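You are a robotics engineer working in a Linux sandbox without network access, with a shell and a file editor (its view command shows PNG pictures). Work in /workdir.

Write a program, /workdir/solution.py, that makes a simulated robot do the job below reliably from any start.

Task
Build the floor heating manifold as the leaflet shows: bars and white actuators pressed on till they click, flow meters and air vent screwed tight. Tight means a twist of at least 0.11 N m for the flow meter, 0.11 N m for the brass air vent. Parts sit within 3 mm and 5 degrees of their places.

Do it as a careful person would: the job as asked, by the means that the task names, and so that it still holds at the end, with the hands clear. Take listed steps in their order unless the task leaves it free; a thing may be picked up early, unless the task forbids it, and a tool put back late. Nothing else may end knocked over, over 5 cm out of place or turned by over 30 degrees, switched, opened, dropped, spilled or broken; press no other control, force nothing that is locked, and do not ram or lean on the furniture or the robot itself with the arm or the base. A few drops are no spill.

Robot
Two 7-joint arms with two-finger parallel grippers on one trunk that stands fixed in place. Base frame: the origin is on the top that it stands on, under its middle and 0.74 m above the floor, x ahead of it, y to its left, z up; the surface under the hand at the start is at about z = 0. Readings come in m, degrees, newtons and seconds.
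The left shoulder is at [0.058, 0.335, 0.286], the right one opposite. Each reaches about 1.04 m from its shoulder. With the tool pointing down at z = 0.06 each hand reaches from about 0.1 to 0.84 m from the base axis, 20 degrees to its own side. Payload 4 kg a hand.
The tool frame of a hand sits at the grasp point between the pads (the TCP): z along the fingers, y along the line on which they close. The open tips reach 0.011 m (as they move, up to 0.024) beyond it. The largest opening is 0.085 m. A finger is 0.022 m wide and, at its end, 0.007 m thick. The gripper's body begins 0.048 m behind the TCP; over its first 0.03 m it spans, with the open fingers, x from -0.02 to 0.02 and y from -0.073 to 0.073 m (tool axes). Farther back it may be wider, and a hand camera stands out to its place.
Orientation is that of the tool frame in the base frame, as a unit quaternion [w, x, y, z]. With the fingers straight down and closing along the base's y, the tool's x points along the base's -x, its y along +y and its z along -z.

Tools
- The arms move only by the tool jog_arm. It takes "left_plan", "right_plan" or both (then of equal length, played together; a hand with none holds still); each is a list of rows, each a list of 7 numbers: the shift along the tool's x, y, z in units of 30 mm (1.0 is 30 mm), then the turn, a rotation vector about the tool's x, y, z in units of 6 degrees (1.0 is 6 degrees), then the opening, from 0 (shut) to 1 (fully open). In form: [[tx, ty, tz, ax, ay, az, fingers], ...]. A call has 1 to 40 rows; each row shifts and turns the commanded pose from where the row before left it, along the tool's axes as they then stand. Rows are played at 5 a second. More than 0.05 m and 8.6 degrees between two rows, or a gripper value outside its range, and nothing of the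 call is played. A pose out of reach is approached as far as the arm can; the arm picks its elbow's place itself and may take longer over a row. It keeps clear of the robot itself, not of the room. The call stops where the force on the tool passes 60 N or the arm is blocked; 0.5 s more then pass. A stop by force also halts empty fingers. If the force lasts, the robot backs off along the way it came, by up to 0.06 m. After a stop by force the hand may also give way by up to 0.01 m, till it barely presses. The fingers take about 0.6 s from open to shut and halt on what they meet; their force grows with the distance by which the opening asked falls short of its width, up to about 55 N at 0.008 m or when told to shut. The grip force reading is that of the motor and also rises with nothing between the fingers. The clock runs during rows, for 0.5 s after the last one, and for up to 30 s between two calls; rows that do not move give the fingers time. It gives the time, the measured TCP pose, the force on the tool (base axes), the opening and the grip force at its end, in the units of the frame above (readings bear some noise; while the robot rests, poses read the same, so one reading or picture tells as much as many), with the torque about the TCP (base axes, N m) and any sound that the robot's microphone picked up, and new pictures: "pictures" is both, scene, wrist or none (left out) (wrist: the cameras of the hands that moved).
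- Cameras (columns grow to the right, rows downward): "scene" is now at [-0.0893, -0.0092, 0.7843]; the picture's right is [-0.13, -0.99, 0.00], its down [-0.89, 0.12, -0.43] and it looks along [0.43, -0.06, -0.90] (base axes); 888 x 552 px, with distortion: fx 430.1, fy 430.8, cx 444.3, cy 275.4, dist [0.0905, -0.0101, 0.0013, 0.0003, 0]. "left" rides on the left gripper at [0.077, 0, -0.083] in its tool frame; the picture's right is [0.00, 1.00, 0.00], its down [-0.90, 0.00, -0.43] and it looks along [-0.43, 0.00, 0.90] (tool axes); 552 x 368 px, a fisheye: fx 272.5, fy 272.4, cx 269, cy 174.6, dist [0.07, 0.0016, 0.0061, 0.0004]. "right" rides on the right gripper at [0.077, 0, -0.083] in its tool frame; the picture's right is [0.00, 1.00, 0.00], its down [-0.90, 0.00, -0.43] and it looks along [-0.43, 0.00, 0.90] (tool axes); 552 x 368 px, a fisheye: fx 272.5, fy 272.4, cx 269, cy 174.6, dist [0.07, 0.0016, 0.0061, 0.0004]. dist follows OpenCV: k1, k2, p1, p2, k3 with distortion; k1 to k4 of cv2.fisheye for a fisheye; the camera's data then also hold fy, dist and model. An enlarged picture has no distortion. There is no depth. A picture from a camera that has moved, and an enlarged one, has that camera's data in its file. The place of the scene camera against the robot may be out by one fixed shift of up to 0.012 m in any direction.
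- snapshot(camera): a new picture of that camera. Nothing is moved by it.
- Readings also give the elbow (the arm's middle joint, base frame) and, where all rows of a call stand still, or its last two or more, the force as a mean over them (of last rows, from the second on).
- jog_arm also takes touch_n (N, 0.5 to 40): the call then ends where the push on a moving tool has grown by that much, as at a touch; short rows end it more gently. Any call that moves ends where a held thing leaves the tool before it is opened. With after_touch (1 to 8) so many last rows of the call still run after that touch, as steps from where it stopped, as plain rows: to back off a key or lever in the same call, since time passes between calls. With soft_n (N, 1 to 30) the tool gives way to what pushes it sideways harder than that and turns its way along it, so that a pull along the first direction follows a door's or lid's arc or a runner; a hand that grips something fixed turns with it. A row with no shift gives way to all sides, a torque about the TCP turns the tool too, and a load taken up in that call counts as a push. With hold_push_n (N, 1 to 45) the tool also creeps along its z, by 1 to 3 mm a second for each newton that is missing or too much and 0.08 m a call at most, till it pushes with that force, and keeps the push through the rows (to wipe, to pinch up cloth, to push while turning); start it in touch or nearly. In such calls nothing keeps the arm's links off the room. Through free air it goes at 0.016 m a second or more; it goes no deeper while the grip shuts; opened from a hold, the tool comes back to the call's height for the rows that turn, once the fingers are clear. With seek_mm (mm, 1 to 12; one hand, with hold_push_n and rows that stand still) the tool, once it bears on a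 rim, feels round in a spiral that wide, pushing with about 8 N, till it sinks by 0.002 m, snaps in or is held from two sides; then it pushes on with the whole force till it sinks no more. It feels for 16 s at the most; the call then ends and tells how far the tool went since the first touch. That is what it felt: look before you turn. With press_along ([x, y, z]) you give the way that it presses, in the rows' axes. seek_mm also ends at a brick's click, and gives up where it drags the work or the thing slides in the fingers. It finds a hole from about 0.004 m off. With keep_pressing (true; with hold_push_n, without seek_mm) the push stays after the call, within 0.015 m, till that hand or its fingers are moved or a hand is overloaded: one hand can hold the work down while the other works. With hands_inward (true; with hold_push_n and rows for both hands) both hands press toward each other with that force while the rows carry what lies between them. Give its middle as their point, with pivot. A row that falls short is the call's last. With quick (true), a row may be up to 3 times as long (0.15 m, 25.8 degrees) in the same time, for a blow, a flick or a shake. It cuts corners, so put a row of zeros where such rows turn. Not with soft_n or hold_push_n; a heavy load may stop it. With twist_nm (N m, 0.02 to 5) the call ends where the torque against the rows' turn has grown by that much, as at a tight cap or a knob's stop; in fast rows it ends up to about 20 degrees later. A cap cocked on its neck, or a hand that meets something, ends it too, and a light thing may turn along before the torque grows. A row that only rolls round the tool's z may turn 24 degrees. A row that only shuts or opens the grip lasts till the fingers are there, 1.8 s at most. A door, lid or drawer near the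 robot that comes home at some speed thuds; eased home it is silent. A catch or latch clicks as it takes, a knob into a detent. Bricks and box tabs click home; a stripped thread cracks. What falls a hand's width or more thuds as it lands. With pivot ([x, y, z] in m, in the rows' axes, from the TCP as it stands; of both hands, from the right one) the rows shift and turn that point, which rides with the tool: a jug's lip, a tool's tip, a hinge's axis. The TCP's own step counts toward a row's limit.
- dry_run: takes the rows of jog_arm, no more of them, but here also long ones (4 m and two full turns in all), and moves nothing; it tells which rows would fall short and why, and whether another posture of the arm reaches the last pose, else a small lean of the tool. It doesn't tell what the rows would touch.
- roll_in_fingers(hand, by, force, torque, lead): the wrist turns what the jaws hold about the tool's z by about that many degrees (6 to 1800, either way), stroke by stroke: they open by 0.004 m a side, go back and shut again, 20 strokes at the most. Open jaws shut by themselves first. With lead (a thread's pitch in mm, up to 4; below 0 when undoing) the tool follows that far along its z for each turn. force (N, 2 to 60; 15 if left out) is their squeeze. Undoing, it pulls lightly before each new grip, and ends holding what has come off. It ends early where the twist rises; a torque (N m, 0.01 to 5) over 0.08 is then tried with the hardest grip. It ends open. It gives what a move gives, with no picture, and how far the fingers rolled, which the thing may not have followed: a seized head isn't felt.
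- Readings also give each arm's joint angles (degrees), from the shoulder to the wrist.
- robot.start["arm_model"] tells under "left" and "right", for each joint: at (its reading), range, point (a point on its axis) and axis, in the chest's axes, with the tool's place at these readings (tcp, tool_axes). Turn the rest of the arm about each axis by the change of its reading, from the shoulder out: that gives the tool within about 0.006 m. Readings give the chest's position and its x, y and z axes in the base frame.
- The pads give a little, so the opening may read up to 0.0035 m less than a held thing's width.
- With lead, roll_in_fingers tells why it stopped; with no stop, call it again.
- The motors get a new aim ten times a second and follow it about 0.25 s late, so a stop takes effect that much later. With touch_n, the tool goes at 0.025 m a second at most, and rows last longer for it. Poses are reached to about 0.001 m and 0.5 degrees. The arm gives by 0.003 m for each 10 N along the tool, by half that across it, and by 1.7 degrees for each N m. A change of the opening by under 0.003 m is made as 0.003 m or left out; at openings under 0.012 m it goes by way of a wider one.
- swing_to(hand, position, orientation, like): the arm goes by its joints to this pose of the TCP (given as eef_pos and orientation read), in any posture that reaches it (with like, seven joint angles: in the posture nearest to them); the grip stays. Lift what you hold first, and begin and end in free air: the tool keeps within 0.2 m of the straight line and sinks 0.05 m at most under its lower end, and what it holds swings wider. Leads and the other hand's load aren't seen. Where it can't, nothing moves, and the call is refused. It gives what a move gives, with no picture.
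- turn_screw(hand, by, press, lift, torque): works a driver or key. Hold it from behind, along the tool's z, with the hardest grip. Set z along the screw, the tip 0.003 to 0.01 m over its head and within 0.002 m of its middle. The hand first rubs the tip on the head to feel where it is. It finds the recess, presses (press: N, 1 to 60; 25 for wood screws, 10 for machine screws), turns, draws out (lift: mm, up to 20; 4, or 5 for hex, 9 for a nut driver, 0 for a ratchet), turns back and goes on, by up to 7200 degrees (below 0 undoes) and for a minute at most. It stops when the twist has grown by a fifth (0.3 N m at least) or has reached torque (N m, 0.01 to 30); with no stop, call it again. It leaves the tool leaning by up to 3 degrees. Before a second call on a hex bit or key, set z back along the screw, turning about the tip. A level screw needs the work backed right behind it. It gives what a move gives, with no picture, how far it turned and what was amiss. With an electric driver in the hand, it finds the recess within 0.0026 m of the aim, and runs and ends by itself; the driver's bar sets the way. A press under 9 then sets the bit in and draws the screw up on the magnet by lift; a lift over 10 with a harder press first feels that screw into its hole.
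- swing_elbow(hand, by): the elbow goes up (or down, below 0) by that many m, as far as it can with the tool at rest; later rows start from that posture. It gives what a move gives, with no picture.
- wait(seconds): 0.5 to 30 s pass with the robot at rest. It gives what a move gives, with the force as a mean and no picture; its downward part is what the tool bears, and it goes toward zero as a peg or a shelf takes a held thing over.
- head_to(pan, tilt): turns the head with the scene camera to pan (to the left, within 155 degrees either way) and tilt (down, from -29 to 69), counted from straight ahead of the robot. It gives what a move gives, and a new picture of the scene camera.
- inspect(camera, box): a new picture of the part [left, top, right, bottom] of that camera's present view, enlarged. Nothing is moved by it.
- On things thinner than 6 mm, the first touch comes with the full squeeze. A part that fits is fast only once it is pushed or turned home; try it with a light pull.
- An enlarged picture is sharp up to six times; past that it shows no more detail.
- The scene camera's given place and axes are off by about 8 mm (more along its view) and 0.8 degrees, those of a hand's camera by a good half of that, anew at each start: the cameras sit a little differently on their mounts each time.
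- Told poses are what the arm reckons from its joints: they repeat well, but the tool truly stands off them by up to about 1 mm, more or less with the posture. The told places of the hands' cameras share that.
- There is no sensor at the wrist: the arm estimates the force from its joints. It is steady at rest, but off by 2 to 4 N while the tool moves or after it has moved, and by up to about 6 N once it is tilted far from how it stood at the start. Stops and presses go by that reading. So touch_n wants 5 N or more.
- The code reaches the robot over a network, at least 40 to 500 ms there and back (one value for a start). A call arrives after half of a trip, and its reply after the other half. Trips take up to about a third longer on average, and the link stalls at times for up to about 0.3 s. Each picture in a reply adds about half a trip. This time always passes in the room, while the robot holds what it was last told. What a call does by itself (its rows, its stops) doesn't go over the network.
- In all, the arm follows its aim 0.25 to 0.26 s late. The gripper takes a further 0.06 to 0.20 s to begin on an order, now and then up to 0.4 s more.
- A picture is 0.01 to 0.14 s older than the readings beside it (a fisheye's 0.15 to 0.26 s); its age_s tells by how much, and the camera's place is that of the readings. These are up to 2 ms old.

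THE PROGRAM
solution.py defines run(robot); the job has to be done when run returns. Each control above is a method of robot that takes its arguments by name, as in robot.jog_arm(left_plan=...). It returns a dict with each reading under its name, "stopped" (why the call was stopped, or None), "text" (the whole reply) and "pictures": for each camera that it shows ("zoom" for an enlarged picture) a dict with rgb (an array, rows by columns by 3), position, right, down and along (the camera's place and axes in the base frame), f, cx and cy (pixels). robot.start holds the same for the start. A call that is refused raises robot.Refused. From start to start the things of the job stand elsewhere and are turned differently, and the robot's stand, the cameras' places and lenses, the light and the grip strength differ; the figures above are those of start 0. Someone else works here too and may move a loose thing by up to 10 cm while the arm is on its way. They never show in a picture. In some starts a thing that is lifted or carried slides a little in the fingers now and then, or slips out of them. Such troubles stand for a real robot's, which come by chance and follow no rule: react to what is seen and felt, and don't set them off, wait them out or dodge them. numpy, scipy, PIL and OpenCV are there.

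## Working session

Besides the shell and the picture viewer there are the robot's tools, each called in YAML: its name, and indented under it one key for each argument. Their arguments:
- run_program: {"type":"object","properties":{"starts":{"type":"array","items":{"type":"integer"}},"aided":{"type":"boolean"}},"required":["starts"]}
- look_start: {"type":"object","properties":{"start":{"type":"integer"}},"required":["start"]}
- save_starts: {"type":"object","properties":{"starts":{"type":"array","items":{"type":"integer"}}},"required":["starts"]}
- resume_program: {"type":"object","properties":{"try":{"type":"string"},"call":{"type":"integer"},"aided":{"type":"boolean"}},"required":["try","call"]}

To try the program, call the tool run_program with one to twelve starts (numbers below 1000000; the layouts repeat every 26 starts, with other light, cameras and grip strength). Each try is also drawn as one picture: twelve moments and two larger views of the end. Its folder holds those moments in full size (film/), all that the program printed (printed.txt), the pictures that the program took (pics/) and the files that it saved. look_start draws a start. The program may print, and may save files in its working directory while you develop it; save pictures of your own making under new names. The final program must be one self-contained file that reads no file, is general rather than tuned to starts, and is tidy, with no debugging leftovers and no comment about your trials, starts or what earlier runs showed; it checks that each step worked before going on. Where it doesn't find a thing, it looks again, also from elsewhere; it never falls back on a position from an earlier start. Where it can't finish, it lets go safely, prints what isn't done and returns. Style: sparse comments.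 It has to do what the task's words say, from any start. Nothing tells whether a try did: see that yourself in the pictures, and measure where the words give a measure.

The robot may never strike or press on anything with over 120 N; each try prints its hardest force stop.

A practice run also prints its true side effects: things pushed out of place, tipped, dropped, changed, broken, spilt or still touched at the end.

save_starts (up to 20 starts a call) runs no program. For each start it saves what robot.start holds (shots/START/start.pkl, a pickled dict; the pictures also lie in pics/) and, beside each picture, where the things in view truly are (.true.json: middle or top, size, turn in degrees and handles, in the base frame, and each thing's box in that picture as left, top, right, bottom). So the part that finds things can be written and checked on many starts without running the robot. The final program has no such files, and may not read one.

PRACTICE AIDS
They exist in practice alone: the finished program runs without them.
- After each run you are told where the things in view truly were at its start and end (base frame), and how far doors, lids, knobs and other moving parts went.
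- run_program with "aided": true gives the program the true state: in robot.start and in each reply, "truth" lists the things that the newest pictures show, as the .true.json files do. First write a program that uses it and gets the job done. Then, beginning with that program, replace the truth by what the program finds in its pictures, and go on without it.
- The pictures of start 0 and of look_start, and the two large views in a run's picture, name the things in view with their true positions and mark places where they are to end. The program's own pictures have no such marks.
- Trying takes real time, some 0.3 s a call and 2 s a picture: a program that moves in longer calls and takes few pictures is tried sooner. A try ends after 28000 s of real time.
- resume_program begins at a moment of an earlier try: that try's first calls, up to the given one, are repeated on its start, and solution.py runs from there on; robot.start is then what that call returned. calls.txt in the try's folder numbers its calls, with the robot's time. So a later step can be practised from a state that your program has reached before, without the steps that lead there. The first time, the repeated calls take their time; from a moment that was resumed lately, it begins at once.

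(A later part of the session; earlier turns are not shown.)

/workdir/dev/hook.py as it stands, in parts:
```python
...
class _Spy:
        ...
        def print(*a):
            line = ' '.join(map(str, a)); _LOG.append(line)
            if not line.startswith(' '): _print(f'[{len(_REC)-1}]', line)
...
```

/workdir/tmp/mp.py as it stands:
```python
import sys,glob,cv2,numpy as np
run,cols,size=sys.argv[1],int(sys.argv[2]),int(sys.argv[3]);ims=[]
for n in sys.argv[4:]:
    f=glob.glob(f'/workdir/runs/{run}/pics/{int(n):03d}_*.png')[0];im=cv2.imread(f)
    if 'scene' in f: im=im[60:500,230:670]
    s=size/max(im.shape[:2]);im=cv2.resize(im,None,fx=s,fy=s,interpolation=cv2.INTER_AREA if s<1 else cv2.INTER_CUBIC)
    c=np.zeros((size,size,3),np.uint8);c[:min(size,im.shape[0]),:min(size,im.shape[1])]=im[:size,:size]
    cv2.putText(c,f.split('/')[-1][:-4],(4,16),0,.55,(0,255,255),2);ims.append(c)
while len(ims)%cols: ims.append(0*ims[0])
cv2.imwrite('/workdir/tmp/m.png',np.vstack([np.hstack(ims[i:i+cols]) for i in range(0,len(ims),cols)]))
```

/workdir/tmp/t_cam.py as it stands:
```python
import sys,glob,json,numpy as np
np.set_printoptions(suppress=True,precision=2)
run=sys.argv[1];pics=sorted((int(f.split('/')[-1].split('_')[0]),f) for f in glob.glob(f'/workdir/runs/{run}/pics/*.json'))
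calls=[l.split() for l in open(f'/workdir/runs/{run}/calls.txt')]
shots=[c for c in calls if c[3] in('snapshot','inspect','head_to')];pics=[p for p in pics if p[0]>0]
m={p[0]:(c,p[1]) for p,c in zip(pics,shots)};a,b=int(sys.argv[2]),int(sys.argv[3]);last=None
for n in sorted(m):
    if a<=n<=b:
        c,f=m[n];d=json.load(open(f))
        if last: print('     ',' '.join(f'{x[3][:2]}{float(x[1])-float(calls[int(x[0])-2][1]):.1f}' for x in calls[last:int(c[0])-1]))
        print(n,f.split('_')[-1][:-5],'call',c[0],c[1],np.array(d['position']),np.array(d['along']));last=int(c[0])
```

run_program:
  starts: [1057,1058,1059,1060,1061,1062,1063,1064,1065,1066,1067,1068]

```text
start 1057: the program ran to its end; ended at 1511 s after 525 calls; force stops 0; side effects: none; picture: runs/044_start1057/film.png
truly, at the start (base frame, m): red manifold bar middle [0.313, 0.317, 0.018], turned 95.0 degrees; blue manifold bar middle [0.336, -0.491, 0.018], turned -88.0 degrees; flow meter middle [0.078, 0.102, 0.012], turned -84.0 degrees; valve actuator middle [0.434, -0.272, 0.02], turned 83.0 degrees; flow meter middle [0.126, -0.002, 0.012], turned 165.0 degrees; valve actuator middle [0.206, -0.252, 0.02], turned -19.0 degrees; flow meter middle [0.434, 0.224, 0.012], turned 80.0 degrees; valve actuator middle [0.071, -0.467, 0.02], turned -89.0 degrees; brass air vent middle [0.433, -0.008, 0.015], turned 166.0 degrees; manifold leaflet middle [0.583, 0.034, 0.133], turned -89.0 degrees
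truly, at the end (base frame, m): red manifold bar middle [0.342, -0.071, 0.052], turned -90.0 degrees; blue manifold bar middle [0.248, -0.071, 0.052], turned -90.0 degrees; flow meter middle [0.342, -0.075, 0.095], turned -30.0 degrees; valve actuator middle [0.248, -0.025, 0.092], turned -180.0 degrees; flow meter middle [0.342, -0.125, 0.095], turned -3.0 degrees; valve actuator middle [0.248, -0.075, 0.092], turned -61.0 degrees; flow meter middle [0.342, -0.025, 0.095], turned -150.0 degrees; valve actuator middle [0.248, -0.125, 0.092], turned -61.0 degrees; brass air vent middle [0.342, -0.177, 0.094], turned 31.0 degrees
The manifold is built.

start 1058: the program ran to its end; ended at 1698 s after 634 calls; force stops 0; side effects: none; picture: runs/044_start1058/film.png
truly, at the start (base frame, m): red manifold bar middle [0.453, 0.065, 0.018], turned 16.0 degrees; blue manifold bar middle [0.313, -0.416, 0.018], turned -172.0 degrees; flow meter middle [0.346, 0.214, 0.012], turned 133.0 degrees; valve actuator middle [0.363, -0.561, 0.02], turned 58.0 degrees; flow meter middle [0.179, -0.061, 0.012], turned -74.0 degrees; valve actuator middle [0.294, -0.645, 0.02], turned 46.0 degrees; flow meter middle [0.452, 0.169, 0.012], turned -84.0 degrees; valve actuator middle [0.179, -0.539, 0.02], turned 129.0 degrees; brass air vent middle [0.417, -0.136, 0.015], turned 28.0 degrees; manifold leaflet middle [0.587, -0.277, 0.133], turned -97.0 degrees
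truly, at the end (base frame, m): red manifold bar middle [0.342, -0.221, 0.052], turned -90.0 degrees; blue manifold bar middle [0.248, -0.221, 0.052], turned -90.0 degrees; flow meter middle [0.342, -0.225, 0.095], turned 34.0 degrees; valve actuator middle [0.248, -0.275, 0.092], turned -90.0 degrees; flow meter middle [0.342, -0.275, 0.095], turned -61.0 degrees; valve actuator middle [0.248, -0.225, 0.092], turned 90.0 degrees; flow meter middle [0.342, -0.175, 0.095], turned 110.0 degrees; valve actuator middle [0.248, -0.175, 0.092], turned 91.0 degrees; brass air vent middle [0.342, -0.327, 0.094], turned 66.0 degrees
flow meter: the flow meter slipped out of the fingers
flow meter: the flow meter slipped out of the fingers
air vent: the air vent slipped out of the fingers
The manifold is built.

start 1059: the program ran to its end; ended at 2085 s after 721 calls; force stops 0; side effects: none; picture: runs/044_start1059/film.png
truly, at the start (base frame, m): red manifold bar middle [0.466, 0.211, 0.018], turned 153.0 degrees; blue manifold bar middle [0.387, -0.579, 0.018], turned 67.0 degrees; flow meter middle [0.427, -0.025, 0.012], turned -24.0 degrees; valve actuator middle [0.35, -0.381, 0.02], turned -16.0 degrees; flow meter middle [0.215, 0.125, 0.012], turned -90.0 degrees; valve actuator middle [0.112, -0.649, 0.02], turned -23.0 degrees; flow meter middle [0.479, 0.062, 0.012], turned -164.0 degrees; valve actuator middle [0.23, -0.38, 0.02], turned -120.0 degrees; brass air vent middle [0.311, 0.044, 0.015], turned 46.0 degrees; manifold leaflet middle [0.576, -0.202, 0.133], turned -93.0 degrees
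truly, at the end (base frame, m): red manifold bar middle [0.342, -0.171, 0.052], turned -90.0 degrees; blue manifold bar middle [0.248, -0.171, 0.052], turned -90.0 degrees; flow meter middle [0.342, -0.175, 0.095], turned 154.0 degrees; valve actuator middle [0.248, -0.125, 0.092], turned 61.0 degrees; flow meter middle [0.342, -0.225, 0.095], turned 40.0 degrees; valve actuator middle [0.248, -0.225, 0.092], turned -2.0 degrees; flow meter middle [0.342, -0.125, 0.095], turned -79.0 degrees; valve actuator middle [0.018, -0.077, 0.02], turned 5.0 degrees; brass air vent middle [0.342, -0.277, 0.094], turned 74.0 degrees
flow meter: the flow meter slipped out of the fingers
actuator: the actuator slipped out of the fingers
actuator: the actuator slipped out of the fingers
The manifold is built.

start 1060: the program ran to its end; ended at 1559 s after 544 calls; force stops 0; side effects: none; picture: runs/044_start1060/film.png
truly, at the start (base frame, m): red manifold bar middle [0.224, 0.526, 0.018], turned -82.0 degrees; blue manifold bar middle [0.362, -0.415, 0.018], turned 156.0 degrees; flow meter middle [0.08, 0.198, 0.012], turned 48.0 degrees; valve actuator middle [0.233, -0.267, 0.02], turned -3.0 degrees; flow meter middle [0.285, 0.338, 0.012], turned 162.0 degrees; valve actuator middle [0.474, -0.263, 0.02], turned 73.0 degrees; flow meter middle [0.333, 0.273, 0.012], turned 172.0 degrees; valve actuator middle [0.092, 0.09, 0.02], turned 60.0 degrees; brass air vent middle [0.364, 0.019, 0.015], turned 41.0 degrees; manifold leaflet middle [0.513, 0.035, 0.133], turned -91.0 degrees
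truly, at the end (base frame, m): red manifold bar middle [0.292, 0.079, 0.052], turned -90.0 degrees; blue manifold bar middle [0.198, 0.079, 0.052], turned -90.0 degrees; flow meter middle [0.292, 0.025, 0.095], turned -34.0 degrees; valve actuator middle [0.198, 0.125, 0.092], turned -68.0 degrees; flow meter middle [0.292, 0.125, 0.095], turned 62.0 degrees; valve actuator middle [0.198, 0.025, 0.092], turned -108.0 degrees; flow meter middle [0.292, 0.075, 0.095], turned -54.0 degrees; valve actuator middle [0.198, 0.075, 0.092], turned 61.0 degrees; brass air vent middle [0.292, -0.027, 0.094], turned 114.0 degrees
looking round: the views of the left camera do not agree on the board
The manifold is built.

start 1061: the program ran to its end; ended at 1799 s after 693 calls; force stops 0; side effects: none; picture: runs/044_start1061/film.png
truly, at the start (base frame, m): red manifold bar middle [0.477, 0.099, 0.018], turned 177.0 degrees; blue manifold bar middle [0.467, -0.587, 0.018], turned 93.0 degrees; flow meter middle [0.169, -0.072, 0.012], turned -29.0 degrees; valve actuator middle [0.303, -0.36, 0.02], turned -137.0 degrees; flow meter middle [0.116, 0.081, 0.012], turned 85.0 degrees; valve actuator middle [0.301, -0.671, 0.02], turned -167.0 degrees; flow meter middle [0.201, 0.079, 0.012], turned 117.0 degrees; valve actuator middle [0.215, -0.508, 0.02], turned 0.0 degrees; brass air vent middle [0.296, 0.123, 0.015], turned 81.0 degrees; manifold leaflet middle [0.562, -0.178, 0.133], turned -85.0 degrees
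truly, at the end (base frame, m): red manifold bar middle [0.342, -0.171, 0.052], turned -90.0 degrees; blue manifold bar middle [0.248, -0.171, 0.052], turned -90.0 degrees; flow meter middle [0.342, -0.125, 0.095], turned 25.0 degrees; valve actuator middle [0.248, -0.125, 0.092], turned -130.0 degrees; flow meter middle [0.342, -0.225, 0.095], turned 35.0 degrees; valve actuator middle [0.248, -0.225, 0.092], turned -119.0 degrees; flow meter middle [0.342, -0.175, 0.095], turned 39.0 degrees; valve actuator middle [0.248, -0.175, 0.092], turned -164.0 degrees; brass air vent middle [0.342, -0.277, 0.094], turned 31.0 degrees
red bar: the red bar slipped out of the fingers
actuator: the actuator slipped out of the fingers
actuator: the actuator slipped out of the fingers
The manifold is built.

start 1062: the program ran to its end; ended at 1667 s after 619 calls; force stops 2, the hardest at 62 N; side effects: mf actuator0 on the floor; picture: runs/044_start1062/film.png
truly, at the start (base frame, m): red manifold bar middle [0.442, 0.101, 0.018], turned 154.0 degrees; blue manifold bar middle [0.295, -0.66, 0.018], turned 27.0 degrees; flow meter middle [0.43, -0.31, 0.012], turned -95.0 degrees; valve actuator middle [0.276, -0.451, 0.02], turned -101.0 degrees; flow meter middle [0.219, 0.098, 0.012], turned -127.0 degrees; valve actuator middle [0.407, -0.499, 0.02], turned 32.0 degrees; flow meter middle [0.223, -0.047, 0.012], turned -120.0 degrees; valve actuator middle [0.133, -0.494, 0.02], turned -129.0 degrees; brass air vent middle [0.353, -0.046, 0.015], turned 35.0 degrees; manifold leaflet middle [0.575, -0.224, 0.133], turned -86.0 degrees
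truly, at the end (base frame, m): red manifold bar middle [0.342, -0.221, 0.052], turned -90.0 degrees; blue manifold bar middle [0.248, -0.221, 0.052], turned -90.0 degrees; flow meter middle [0.342, -0.275, 0.095], turned -28.0 degrees; valve actuator middle [-0.615, 0.267, -0.72], turned -166.0 degrees; flow meter middle [0.342, -0.225, 0.095], turned -28.0 degrees; valve actuator middle [0.248, -0.275, 0.092], turned 119.0 degrees; flow meter middle [0.342, -0.175, 0.095], turned 122.0 degrees; valve actuator middle [0.248, -0.225, 0.092], turned 48.0 degrees; brass air vent middle [0.342, -0.327, 0.094], turned 152.0 degrees
The manifold is built.

start 1063: the program ran to its end; ended at 1753 s after 634 calls; force stops 0; side effects: none; picture: runs/044_start1063/film.png
truly, at the start (base frame, m): red manifold bar middle [0.418, 0.185, 0.018], turned 25.0 degrees; blue manifold bar middle [0.4, -0.586, 0.018], turned 165.0 degrees; flow meter middle [0.129, 0.172, 0.012], turned 36.0 degrees; valve actuator middle [0.319, -0.383, 0.02], turned -21.0 degrees; flow meter middle [0.338, 0.009, 0.012], turned 63.0 degrees; valve actuator middle [0.169, -0.371, 0.02], turned -115.0 degrees; flow meter middle [0.183, 0.068, 0.011], turned -158.0 degrees; valve actuator middle [0.063, -0.483, 0.02], turned 33.0 degrees; brass air vent middle [0.205, 0.123, 0.015], turned 133.0 degrees; manifold leaflet middle [0.528, -0.218, 0.133], turned -93.0 degrees
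truly, at the end (base frame, m): red manifold bar middle [0.292, -0.171, 0.052], turned -90.0 degrees; blue manifold bar middle [0.198, -0.171, 0.052], turned -90.0 degrees; flow meter middle [0.292, -0.125, 0.095], turned -60.0 degrees; valve actuator middle [0.198, -0.125, 0.092], turned 40.0 degrees; flow meter middle [0.292, -0.175, 0.095], turned -61.0 degrees; valve actuator middle [0.198, -0.175, 0.092], turned -72.0 degrees; flow meter middle [0.292, -0.225, 0.095], turned -46.0 degrees; valve actuator middle [0.198, -0.225, 0.092], turned 11.0 degrees; brass air vent middle [0.292, -0.277, 0.094], turned 50.0 degrees
actuator: the actuator is not where it was
actuator: the actuator slipped out of the fingers
The manifold is built.

start 1064: the program ran to its end; ended at 1721 s after 595 calls; force stops 0; side effects: none; picture: runs/044_start1064/film.png
truly, at the start (base frame, m): red manifold bar middle [0.17, 0.441, 0.018], turned -4.0 degrees; blue manifold bar middle [0.369, -0.297, 0.018], turned 80.0 degrees; flow meter middle [0.234, 0.353, 0.012], turned 80.0 degrees; valve actuator middle [0.223, -0.107, 0.02], turned -115.0 degrees; flow meter middle [0.181, 0.327, 0.012], turned -85.0 degrees; valve actuator middle [0.404, -0.044, 0.02], turned 19.0 degrees; flow meter middle [0.25, 0.533, 0.012], turned -125.0 degrees; valve actuator middle [0.125, -0.222, 0.02], turned 15.0 degrees; brass air vent middle [0.365, 0.265, 0.015], turned 128.0 degrees; manifold leaflet middle [0.554, 0.063, 0.133], turned -90.0 degrees
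truly, at the end (base frame, m): red manifold bar middle [0.292, 0.079, 0.052], turned -90.0 degrees; blue manifold bar middle [0.198, 0.079, 0.052], turned -90.0 degrees; flow meter middle [0.292, 0.075, 0.095], turned -17.0 degrees; valve actuator middle [0.198, 0.025, 0.092], turned -60.0 degrees; flow meter middle [0.292, 0.025, 0.095], turned -18.0 degrees; valve actuator middle [0.198, 0.125, 0.092], turned -180.0 degrees; flow meter middle [0.292, 0.125, 0.095], turned -46.0 degrees; valve actuator middle [0.198, 0.075, 0.092], turned -58.0 degrees; brass air vent middle [0.292, -0.027, 0.094], turned 115.0 degrees
blue bar: the blue bar slipped out of the fingers
flow meter: the flow meter has slid in the fingers
The manifold is built.

start 1065: the program ran to its end; ended at 1652 s after 607 calls; force stops 0; side effects: none; picture: runs/044_start1065/film.png
truly, at the start (base frame, m): red manifold bar middle [0.509, 0.191, 0.018], turned 54.0 degrees; blue manifold bar middle [0.452, -0.639, 0.018], turned 68.0 degrees; flow meter middle [0.344, 0.062, 0.012], turned -133.0 degrees; valve actuator middle [0.416, -0.292, 0.02], turned -120.0 degrees; flow meter middle [0.247, 0.14, 0.012], turned 84.0 degrees; valve actuator middle [0.255, -0.609, 0.02], turned 114.0 degrees; flow meter middle [0.169, 0.203, 0.012], turned -34.0 degrees; valve actuator middle [0.311, -0.413, 0.02], turned 54.0 degrees; brass air vent middle [0.424, -0.112, 0.015], turned -117.0 degrees; manifold leaflet middle [0.571, -0.164, 0.133], turned -89.0 degrees
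truly, at the end (base frame, m): red manifold bar middle [0.342, -0.171, 0.052], turned -90.0 degrees; blue manifold bar middle [0.248, -0.171, 0.052], turned -90.0 degrees; flow meter middle [0.342, -0.175, 0.095], turned 33.0 degrees; valve actuator middle [0.248, -0.225, 0.092], turned 108.0 degrees; flow meter middle [0.342, -0.125, 0.095], turned -7.0 degrees; valve actuator middle [0.248, -0.125, 0.092], turned 137.0 degrees; flow meter middle [0.342, -0.225, 0.095], turned 90.0 degrees; valve actuator middle [0.248, -0.175, 0.092], turned 71.0 degrees; brass air vent middle [0.342, -0.277, 0.094], turned -99.0 degrees
looking round: the views of the left camera do not agree on the board
The manifold is built.

start 1066: the program ran to its end; ended at 1913 s after 606 calls; force stops 0; side effects: none; picture: runs/044_start1066/film.png
truly, at the start (base frame, m): red manifold bar middle [0.415, 0.292, 0.018], turned -116.0 degrees; blue manifold bar middle [0.319, -0.288, 0.018], turned -175.0 degrees; flow meter middle [0.168, -0.018, 0.012], turned -105.0 degrees; valve actuator middle [0.321, -0.432, 0.02], turned 5.0 degrees; flow meter middle [0.123, 0.219, 0.012], turned -42.0 degrees; valve actuator middle [0.495, -0.43, 0.02], turned -100.0 degrees; flow meter middle [0.224, 0.349, 0.012], turned -121.0 degrees; valve actuator middle [0.421, -0.175, 0.02], turned 80.0 degrees; brass air vent middle [0.245, 0.156, 0.015], turned 167.0 degrees; manifold leaflet middle [0.576, -0.112, 0.133], turned -86.0 degrees
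truly, at the end (base frame, m): red manifold bar middle [0.342, -0.071, 0.052], turned -90.0 degrees; blue manifold bar middle [0.248, -0.071, 0.052], turned -90.0 degrees; flow meter middle [0.342, -0.025, 0.095], turned -95.0 degrees; valve actuator middle [0.248, -0.075, 0.092], turned -108.0 degrees; flow meter middle [0.342, -0.125, 0.095], turned -3.0 degrees; valve actuator middle [0.248, -0.125, 0.092], turned -121.0 degrees; flow meter middle [0.342, -0.075, 0.095], turned 13.0 degrees; valve actuator middle [0.248, -0.025, 0.092], turned -39.0 degrees; brass air vent middle [0.342, -0.177, 0.094], turned -66.0 degrees
red bar: the red bar slipped out of the fingers
red bar: the red bar slipped out of the fingers
air vent: the air vent slipped out of the fingers
The manifold is built.

start 1067: the program ran to its end; ended at 1973 s after 742 calls; force stops 0; side effects: none; picture: runs/044_start1067/film.png
truly, at the start (base frame, m): red manifold bar middle [0.387, 0.395, 0.018], turned -25.0 degrees; blue manifold bar middle [0.325, -0.51, 0.018], turned -82.0 degrees; flow meter middle [0.139, 0.105, 0.012], turned 36.0 degrees; valve actuator middle [0.543, -0.331, 0.02], turned -56.0 degrees; flow meter middle [0.41, 0.016, 0.012], turned 78.0 degrees; valve actuator middle [0.083, -0.163, 0.02], turned 170.0 degrees; flow meter middle [0.274, 0.157, 0.012], turned -89.0 degrees; valve actuator middle [0.135, -0.428, 0.02], turned -89.0 degrees; brass air vent middle [0.326, 0.254, 0.015], turned 162.0 degrees; manifold leaflet middle [0.589, -0.007, 0.133], turned -87.0 degrees
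truly, at the end (base frame, m): red manifold bar middle [0.342, -0.071, 0.052], turned -90.0 degrees; blue manifold bar middle [0.248, -0.071, 0.052], turned -90.0 degrees; flow meter middle [0.342, -0.075, 0.095], turned 63.0 degrees; valve actuator middle [0.248, -0.025, 0.092], turned -104.0 degrees; flow meter middle [0.342, -0.125, 0.095], turned -13.0 degrees; valve actuator middle [0.248, -0.075, 0.092], turned -65.0 degrees; flow meter middle [0.342, -0.025, 0.095], turned 118.0 degrees; valve actuator middle [0.248, -0.125, 0.092], turned 149.0 degrees; brass air vent middle [0.342, -0.177, 0.094], turned -22.0 degrees
red bar: the red bar slipped out of the fingers
red bar: the red bar slipped out of the fingers
flow meter: the flow meter slipped out of the fingers
flow meter: the flow meter slipped out of the fingers
actuator: the actuator is not where it was
actuator: the actuator slipped out of the fingers
actuator: the actuator slipped out of the fingers
actuator: the actuator has slid in the fingers
The manifold is built.

start 1068: the program ran to its end; ended at 1355 s after 516 calls; force stops 0; side effects: none; picture: runs/044_start1068/film.png
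truly, at the start (base frame, m): red manifold bar middle [0.385, 0.169, 0.018], turned -171.0 degrees; blue manifold bar middle [0.442, -0.503, 0.018], turned 55.0 degrees; flow meter middle [0.303, 0.374, 0.012], turned -8.0 degrees; valve actuator middle [0.443, -0.173, 0.02], turned -32.0 degrees; flow meter middle [0.105, 0.203, 0.012], turned -134.0 degrees; valve actuator middle [0.313, -0.34, 0.02], turned 87.0 degrees; flow meter middle [0.203, 0.096, 0.012], turned -21.0 degrees; valve actuator middle [0.234, -0.433, 0.02], turned -104.0 degrees; brass air vent middle [0.115, 0.116, 0.015], turned 7.0 degrees; manifold leaflet middle [0.587, -0.088, 0.133], turned -90.0 degrees
truly, at the end (base frame, m): red manifold bar middle [0.342, -0.071, 0.052], turned -90.0 degrees; blue manifold bar middle [0.248, -0.071, 0.052], turned -90.0 degrees; flow meter middle [0.342, -0.025, 0.095], turned -64.0 degrees; valve actuator middle [0.248, -0.075, 0.092], turned 132.0 degrees; flow meter middle [0.342, -0.125, 0.095], turned 16.0 degrees; valve actuator middle [0.248, -0.025, 0.092], turned -168.0 degrees; flow meter middle [0.342, -0.075, 0.095], turned 0.0 degrees; valve actuator middle [0.248, -0.125, 0.092], turned -132.0 degrees; brass air vent middle [0.342, -0.177, 0.094], turned -146.0 degrees
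air vent: the air vent is not where it was
The manifold is built.
```

View /workdir/runs/044_start1062/film.png

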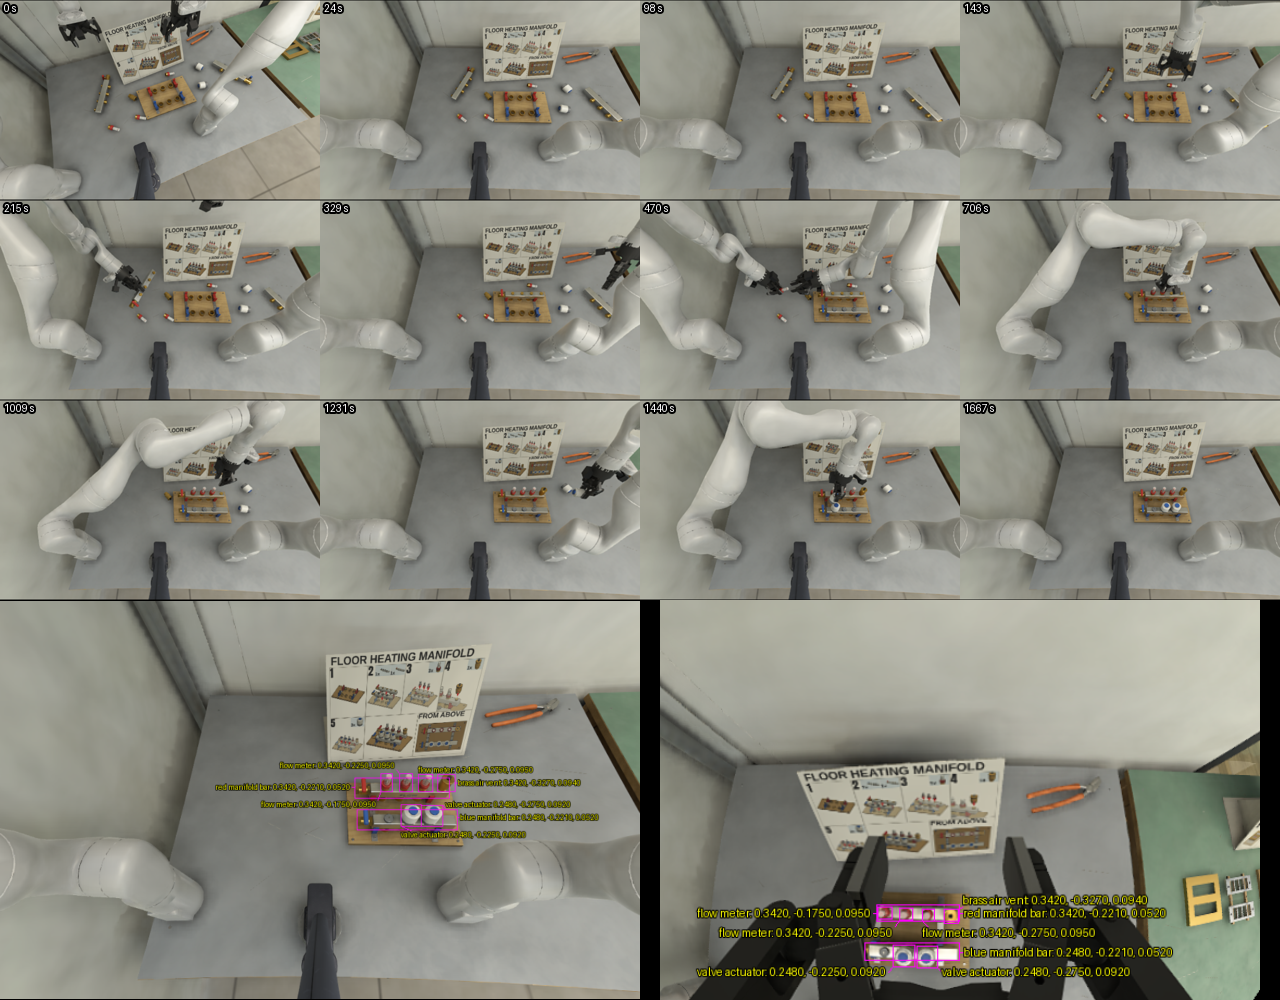

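```bash
cd /workdir; export OPENBLAS_NUM_THREADS=1; python3 - <<'E'
import subprocess
for run,a in (('044_start1062',395),):
  out=subprocess.run(f'python3 tmp/t_cam.py {run} 0 2000',shell=True,capture_output=True,text=True).stdout.splitlines()
  on=False
  for i,l in enumerate(out):
    p=l.split()
    if len(p)>3 and p[2]=='call' and int(p[3])>a: on=True
    if on: print(l)
E
tail -12 runs/044_start1062/calls.txt | tr '\n' '|'
```

```text
453 zoom call 408 1305.9 [ 0.21 -0.24  0.27] [ 0.21  0.37 -0.9 ]
      jo2.2
455 zoom call 410 1308.3 [ 0.21 -0.24  0.23] [ 0.22  0.37 -0.9 ]
      jo1.9 jo1.9 jo2.7 sw1.0 jo1.1 jo1.6 sw3.2 sw2.5 sw3.3 sw3.3 sw3.2
467 zoom call 422 1334.2 [ 0.13 -0.49  0.25] [ 0.23 -0.   -0.97]
      jo2.8 sw3.4 sw3.4 jo0.9
472 zoom call 427 1344.9 [ 0.08 -0.62  0.2 ] [ 0.28  0.61 -0.74]
      jo1.8
474 zoom call 429 1346.9 [ 0.08 -0.6   0.12] [ 0.28  0.61 -0.74]
      jo3.0 jo1.6 jo1.1 jo1.1
479 zoom call 434 1353.8 [ 0.08 -0.61  0.16] [ 0.29  0.6  -0.74]
      jo8.7 sw1.0 jo2.5 sw0.9 jo2.8 sw0.9 jo2.9 sw0.9 jo3.1 sw1.0 jo3.0 sw0.9 jo3.3 sw0.9 jo3.3 sw1.2 jo3.3 sw0.8 jo2.5 sw1.0
501 zoom call 455 1398.9 [ 0.29 -0.09  0.13] [ 0.38  0.81 -0.45]
      jo1.4 sw4.0 jo0.9
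505 zoom call 459 1405.4 [0.42 0.19 0.09] [-0.42 -0.9   0.06]
      
506 zoom call 460 1405.7 [ 0.29 -0.09  0.13] [ 0.38  0.81 -0.45]
      jo2.6 jo2.7 jo1.7 jo1.3 jo1.5 sw4.2 sw4.1 jo2.6 sw1.0 jo2.3 sw1.0 jo2.2 sw1.0 jo2.4 sw1.1 jo2.2 sw1.0 jo2.4 sw1.2
527 zoom call 480 1444.3 [ 0.21 -0.29  0.27] [ 0.22  0.37 -0.9 ]
      jo2.0
529 zoom call 482 1446.5 [ 0.23 -0.25  0.26] [ 0.  0. -1.]
      jo1.9 jo2.0 jo2.6 sw1.0 jo1.1 jo1.6 sw2.9 sw2.9 jo1.4 sw3.3 jo3.8 jo2.7 jo0.9 jo0.9 sw1.1 jo1.1 sw3.2 jo1.3 sw3.8 jo4.2 jo2.7 jo0.9 jo0.8 jo0.9 jo1.0 jo0.9 jo0.9 jo0.9 jo0.8 jo0.9 jo0.9 jo0.9 jo0.8 jo0.9 jo0.9 sw1.0 jo1.1 jo0.9 sw1.5 jo3.6 jo2.7 jo0.9 jo0.9 jo0.9 jo0.8 jo0.9 sw1.1 jo1.8 jo0.9 sw1.5 jo4.0 jo2.6 jo0.9 jo0.9 jo0.9 jo1.1 jo0.9 jo0.9 jo0.8 jo0.9 jo0.9 jo0.9 jo0.9 jo0.8 jo0.9 jo0.9 sw1.0 jo1.0 jo1.3 jo1.1 sw4.5 sw3.5
603 zoom call 555 1557.6 [ 0.41 -0.5   0.25] [-0.23  0.   -0.97]
      jo3.0 sw1.7 jo0.9
607 zoom call 559 1563.4 [ 0.48 -0.45  0.22] [-0.37 -0.22 -0.9 ]
      jo1.7
609 zoom call 561 1565.2 [ 0.48 -0.45  0.14] [-0.36 -0.23 -0.9 ]
      jo3.2 jo1.2 jo1.1 jo1.1
614 zoom call 566 1572.0 [ 0.48 -0.45  0.18] [-0.36 -0.23 -0.9 ]
      jo8.3 sw0.9 jo2.9 sw1.0 jo2.9 sw0.9 jo2.7 sw1.0 jo2.5 sw1.0 jo2.3 sw1.0 jo2.3 sw1.0 jo2.2 sw1.1
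632 zoom call 583 1606.1 [ 0.34 -0.05  0.14] [ 0.    0.94 -0.33]
      jo1.8 sw4.1 jo0.9
636 zoom call 587 1613.1 [0.34 0.24 0.2 ] [-0.01 -0.94 -0.33]
      
637 zoom call 588 1613.4 [ 0.34 -0.05  0.14] [ 0.    0.94 -0.33]
      jo2.2 jo2.7 jo1.2 jo1.1 jo1.6 sw3.0 sw3.1 jo3.6 sw1.1 jo2.1 sw0.9 jo1.9 sw1.1 jo1.8 sw1.0 jo2.0 sw0.9 jo2.1 sw0.9 jo2.1 sw0.9
659 zoom call 610 1650.9 [ 0.29 -0.34  0.27] [-0.21  0.38 -0.9 ]
      jo1.5
661 zoom call 612 1652.5 [ 0.29 -0.34  0.24] [-0.22  0.37 -0.9 ]
608 1649.8 s jog_arm|609 1650.7 s swing_to|610 1650.9 s inspect|611 1652.4 s jog_arm|612 1652.5 s inspect|613 1654.5 s jog_arm|614 1656.6 s jog_arm|615 1659.2 s jog_arm|616 1660.2 s swing_to|617 1661.5 s jog_arm|618 1663.0 s jog_arm|619 1667.0 s swing_to|
```

```bash
cd /workdir; python3 tmp/mp.py 044_start1062 3 420 505 506 527 529 659 661
```

```text
(no output)
```

View /workdir/tmp/m.png

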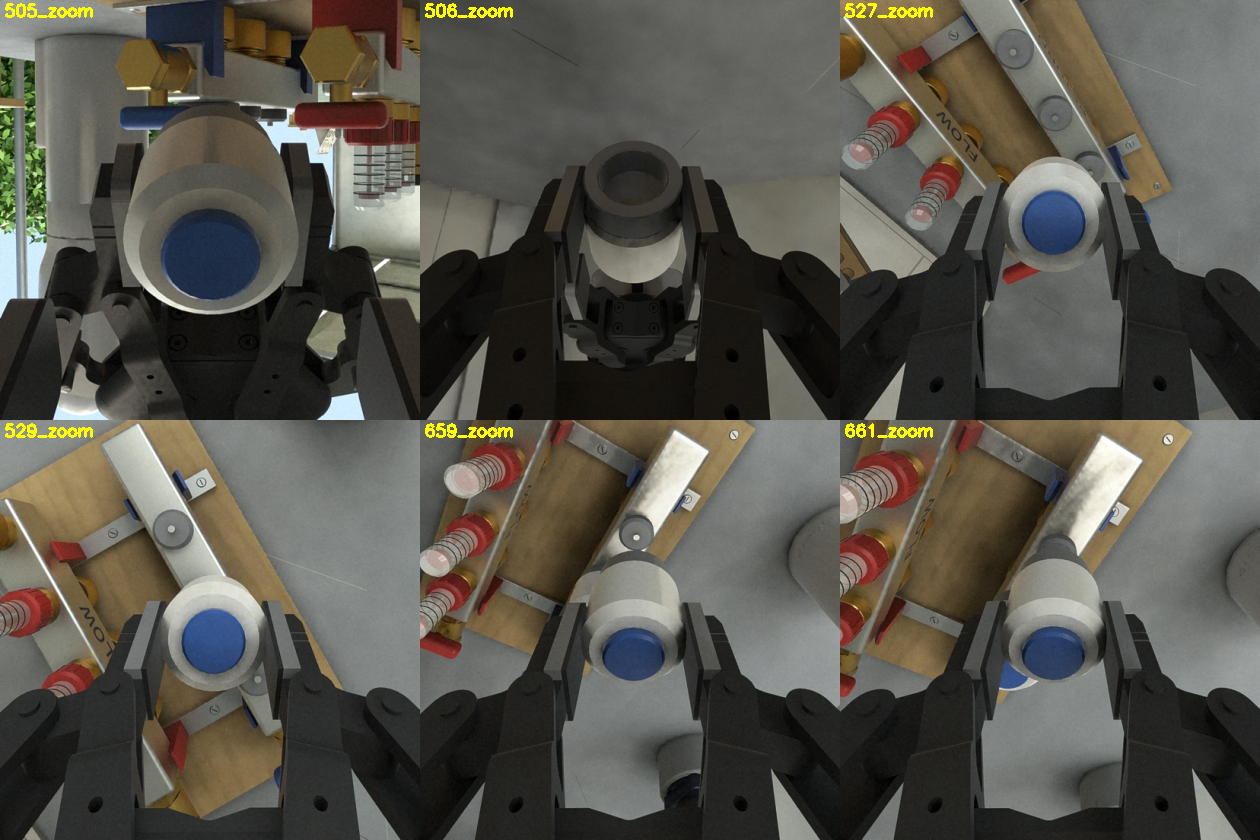

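```bash
cd /workdir; export OPENBLAS_NUM_THREADS=1; sed -n 461,482p runs/044_start1062/calls.txt | tr '\n' '|'; echo; python3 - <<'E'
import cv2,glob,subprocess
f=glob.glob('runs/044_start1062/film/*1440s.png')[0];im=cv2.imread(f);print(im.shape)
h,w=im.shape[:2];c=im[int(h*.25):int(h*.72),int(w*.42):int(w*.82)];cv2.imwrite('tmp/m2.png',cv2.resize(c,None,fx=3,fy=3,interpolation=cv2.INTER_CUBIC))
for run,a in (('044_start1059',440),):
  out=subprocess.run(f'python3 tmp/t_cam.py {run} 0 2000',shell=True,capture_output=True,text=True).stdout.splitlines()
  on=False
  for i,l in enumerate(out):
    p=l.split()
    if len(p)>3 and p[2]=='call' and int(p[3])>a: on=True
    if on and l.strip(): print(l[:330])
E
tail -8 runs/044_start1059/calls.txt | tr '\n' '|'
```

```text
461 1408.3 s jog_arm|462 1411.0 s jog_arm|463 1412.7 s jog_arm|464 1414.0 s jog_arm|465 1415.5 s jog_arm|466 1419.7 s swing_to|467 1423.8 s swing_to|468 1426.4 s jog_arm|469 1427.4 s swing_to|470 1429.7 s jog_arm|471 1430.7 s swing_to|472 1432.9 s jog_arm|473 1433.9 s swing_to|474 1436.3 s jog_arm|475 1437.4 s swing_to|476 1439.6 s jog_arm|477 1440.6 s swing_to|478 1443.0 s jog_arm|479 1444.2 s swing_to|480 1444.3 s inspect|481 1446.3 s jog_arm|482 1446.5 s inspect|
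(400, 640, 3)
497 zoom call 447 1466.4 [ 0.23 -0.38  0.25] [ 0.17  0.17 -0.97]
      jo2.9 sw2.4 jo1.1
501 zoom call 451 1473.3 [ 0.25 -0.44  0.24] [-0.09  0.27 -0.96]
      jo2.1
503 zoom call 453 1475.8 [ 0.22 -0.45  0.16] [-0.09  0.26 -0.96]
      jo3.5 jo2.2 jo1.5 jo1.2
508 zoom call 458 1484.7 [ 0.24 -0.44  0.2 ] [-0.08  0.26 -0.96]
      jo10.7 sw1.2 jo2.9 sw1.4 jo3.2 sw1.3 jo3.0 sw1.6 jo3.0 sw1.5 jo5.0 sw1.5 jo2.9 sw1.1
523 zoom call 473 1525.5 [ 0.3  -0.02  0.16] [ 0.31  0.64 -0.71]
      jo1.8 sw3.7 jo1.1
527 zoom call 477 1532.5 [0.42 0.24 0.14] [-0.41 -0.88 -0.25]
528 zoom call 478 1533.4 [ 0.3  -0.02  0.16] [ 0.3   0.64 -0.71]
      jo2.7 jo2.9 jo2.0 jo1.4 jo1.8 sw3.7 sw3.7 sw3.7 jo7.0 sw1.1 jo2.3 sw1.3 jo2.3 sw1.4 jo2.1 sw1.2 jo2.3 sw1.3 jo3.5 sw1.3 jo1.4 sw1.2
552 zoom call 501 1585.5 [ 0.29 -0.24  0.28] [-0.22  0.37 -0.9 ]
      jo1.9
554 zoom call 503 1587.9 [ 0.28 -0.23  0.24] [-0.18  0.32 -0.93]
      jo2.4 jo2.2 jo3.0 sw1.3 jo1.4 jo1.8 sw4.5
562 scene call 511 1604.9 [-0.09  0.    0.79] [ 0.47  0.   -0.88]
      sw9.2
564 right call 513 1614.5 [ 0.3  -0.18  0.4 ] [-0.23 -0.   -0.97]
      sw6.3 sw4.0
567 zoom call 516 1625.3 [ 0.11 -0.65  0.25] [ 0.23  0.   -0.97]
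      jo3.1 sw1.8 jo1.3
571 zoom call 520 1631.9 [ 0.05 -0.62  0.22] [ 0.4  -0.16 -0.9 ]
      jo2.3
573 zoom call 522 1634.7 [ 0.05 -0.62  0.14] [ 0.4  -0.17 -0.9 ]
      jo3.2 jo2.2 jo1.3 jo1.5
578 zoom call 527 1643.3 [ 0.05 -0.62  0.18] [ 0.4  -0.17 -0.9 ]
      jo12.5 sw1.3 jo3.2 sw1.4 jo3.4 sw1.5 jo3.4 sw1.5 jo3.5 sw1.5 jo2.2 jo1.3 sw3.2
592 right call 541 1683.7 [ 0.47 -0.46  0.33] [-0.17  0.16 -0.97]
      sw3.4 sw2.4 sw2.3 sw2.4 sw2.3 sw2.4
600 zoom call 548 1699.3 [ 0.59 -0.47  0.24] [ 0.    0.14 -0.99]
      sw2.7
602 zoom call 550 1702.4 [ 0.56 -0.53  0.21] [ 0.16  0.39 -0.91]
      sw1.5
604 zoom call 552 1704.3 [ 0.56 -0.53  0.21] [ 0.16  0.39 -0.91]
      sw33.5
606 zoom call 554 1738.2 [ 0.6  -0.5   0.26] [-0.16 -0.17 -0.97]
      sw3.6
608 zoom call 556 1742.3 [ 0.53 -0.62  0.21] [ 0.16  0.39 -0.91]
      sw2.4 sw2.5 sw2.3 sw2.3 sw2.3 sw2.3 sw2.3 sw2.1
617 zoom call 565 1761.3 [ 0.53 -0.38  0.21] [ 0.13 -0.68 -0.73]
      sw15.3 sw3.4
621 zoom call 568 1780.5 [-0.08 -0.82  0.25] [ 0.24  0.   -0.97]
622 zoom call 569 1781.4 [-0.08 -0.82  0.25] [ 0.24  0.   -0.97]
      sw4.1 sw3.5
625 scene call 572 1789.4 [-0.09  0.    0.79] [ 0.47  0.   -0.88]
      sw5.3
627 zoom call 574 1795.0 [ 0.48 -0.77  0.25] [-0.16  0.17 -0.97]
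      jo3.2 sw4.0 sw4.1 jo1.2
632 zoom call 579 1808.0 [ 0.39 -0.8   0.22] [ 0.41  0.13 -0.9 ]
      jo2.0
634 zoom call 581 1810.4 [ 0.4  -0.8   0.14] [ 0.41  0.12 -0.9 ]
      jo3.3 jo2.0 jo1.4 jo1.5
639 zoom call 586 1819.0 [ 0.4  -0.8   0.18] [ 0.41  0.12 -0.9 ]
      jo10.8 sw1.4 jo2.8 sw1.2 jo2.9 sw1.2 jo3.0 sw1.2 jo4.2 sw1.3 jo3.8 sw1.6 jo2.8 sw1.2 jo3.0 sw1.2 jo1.6 jo1.3 sw4.8
659 right call 606 1870.7 [ 0.41 -0.15  0.33] [-0.16  0.16 -0.97]
      sw3.5
661 zoom call 608 1874.7 [ 0.41 -0.09  0.25] [-0.16  0.16 -0.97]
      jo2.9 sw3.1 jo1.2
665 zoom call 612 1882.3 [ 0.45 -0.13  0.24] [-0.11  0.25 -0.96]
      jo2.2
668 zoom call 614 1885.0 [ 0.43 -0.14  0.16] [-0.11  0.25 -0.96]
      jo3.2 jo2.1 jo1.3 jo1.5
673 zoom call 619 1893.7 [ 0.44 -0.13  0.2 ] [-0.11  0.25 -0.96]
      jo7.2 sw1.4 jo2.3 sw1.4 jo2.1 sw1.3 jo2.1 sw1.4 jo2.1 sw1.8 jo2.1 sw1.7 jo2.2 sw1.4 jo2.1 sw1.6
690 zoom call 636 1928.4 [0.34 0.08 0.22] [ 0.09  0.19 -0.98]
      jo1.8 sw2.8 sw2.7 jo1.2
695 zoom call 641 1937.3 [0.42 0.24 0.09] [-0.43 -0.9   0.07]
696 zoom call 642 1938.1 [0.34 0.08 0.22] [ 0.09  0.19 -0.98]
      jo2.8 jo2.9 jo1.5 jo1.7 jo1.7 sw3.6 sw3.7 jo3.0 sw1.2 jo2.5 sw1.2 jo2.4 sw1.1 jo2.8 sw1.2 jo2.6 sw1.2 jo2.8 sw1.2
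716 zoom call 662 1979.7 [ 0.29 -0.29  0.27] [-0.22  0.38 -0.9 ]
      jo1.8
718 zoom call 664 1981.9 [ 0.28 -0.28  0.24] [-0.17  0.28 -0.94]
714 2073.6 s jog_arm|715 2074.7 s jog_arm|716 2075.8 s jog_arm|717 2076.9 s jog_arm|718 2078.2 s swing_to|719 2079.6 s jog_arm|720 2080.9 s jog_arm|721 2085.0 s swing_to|
```

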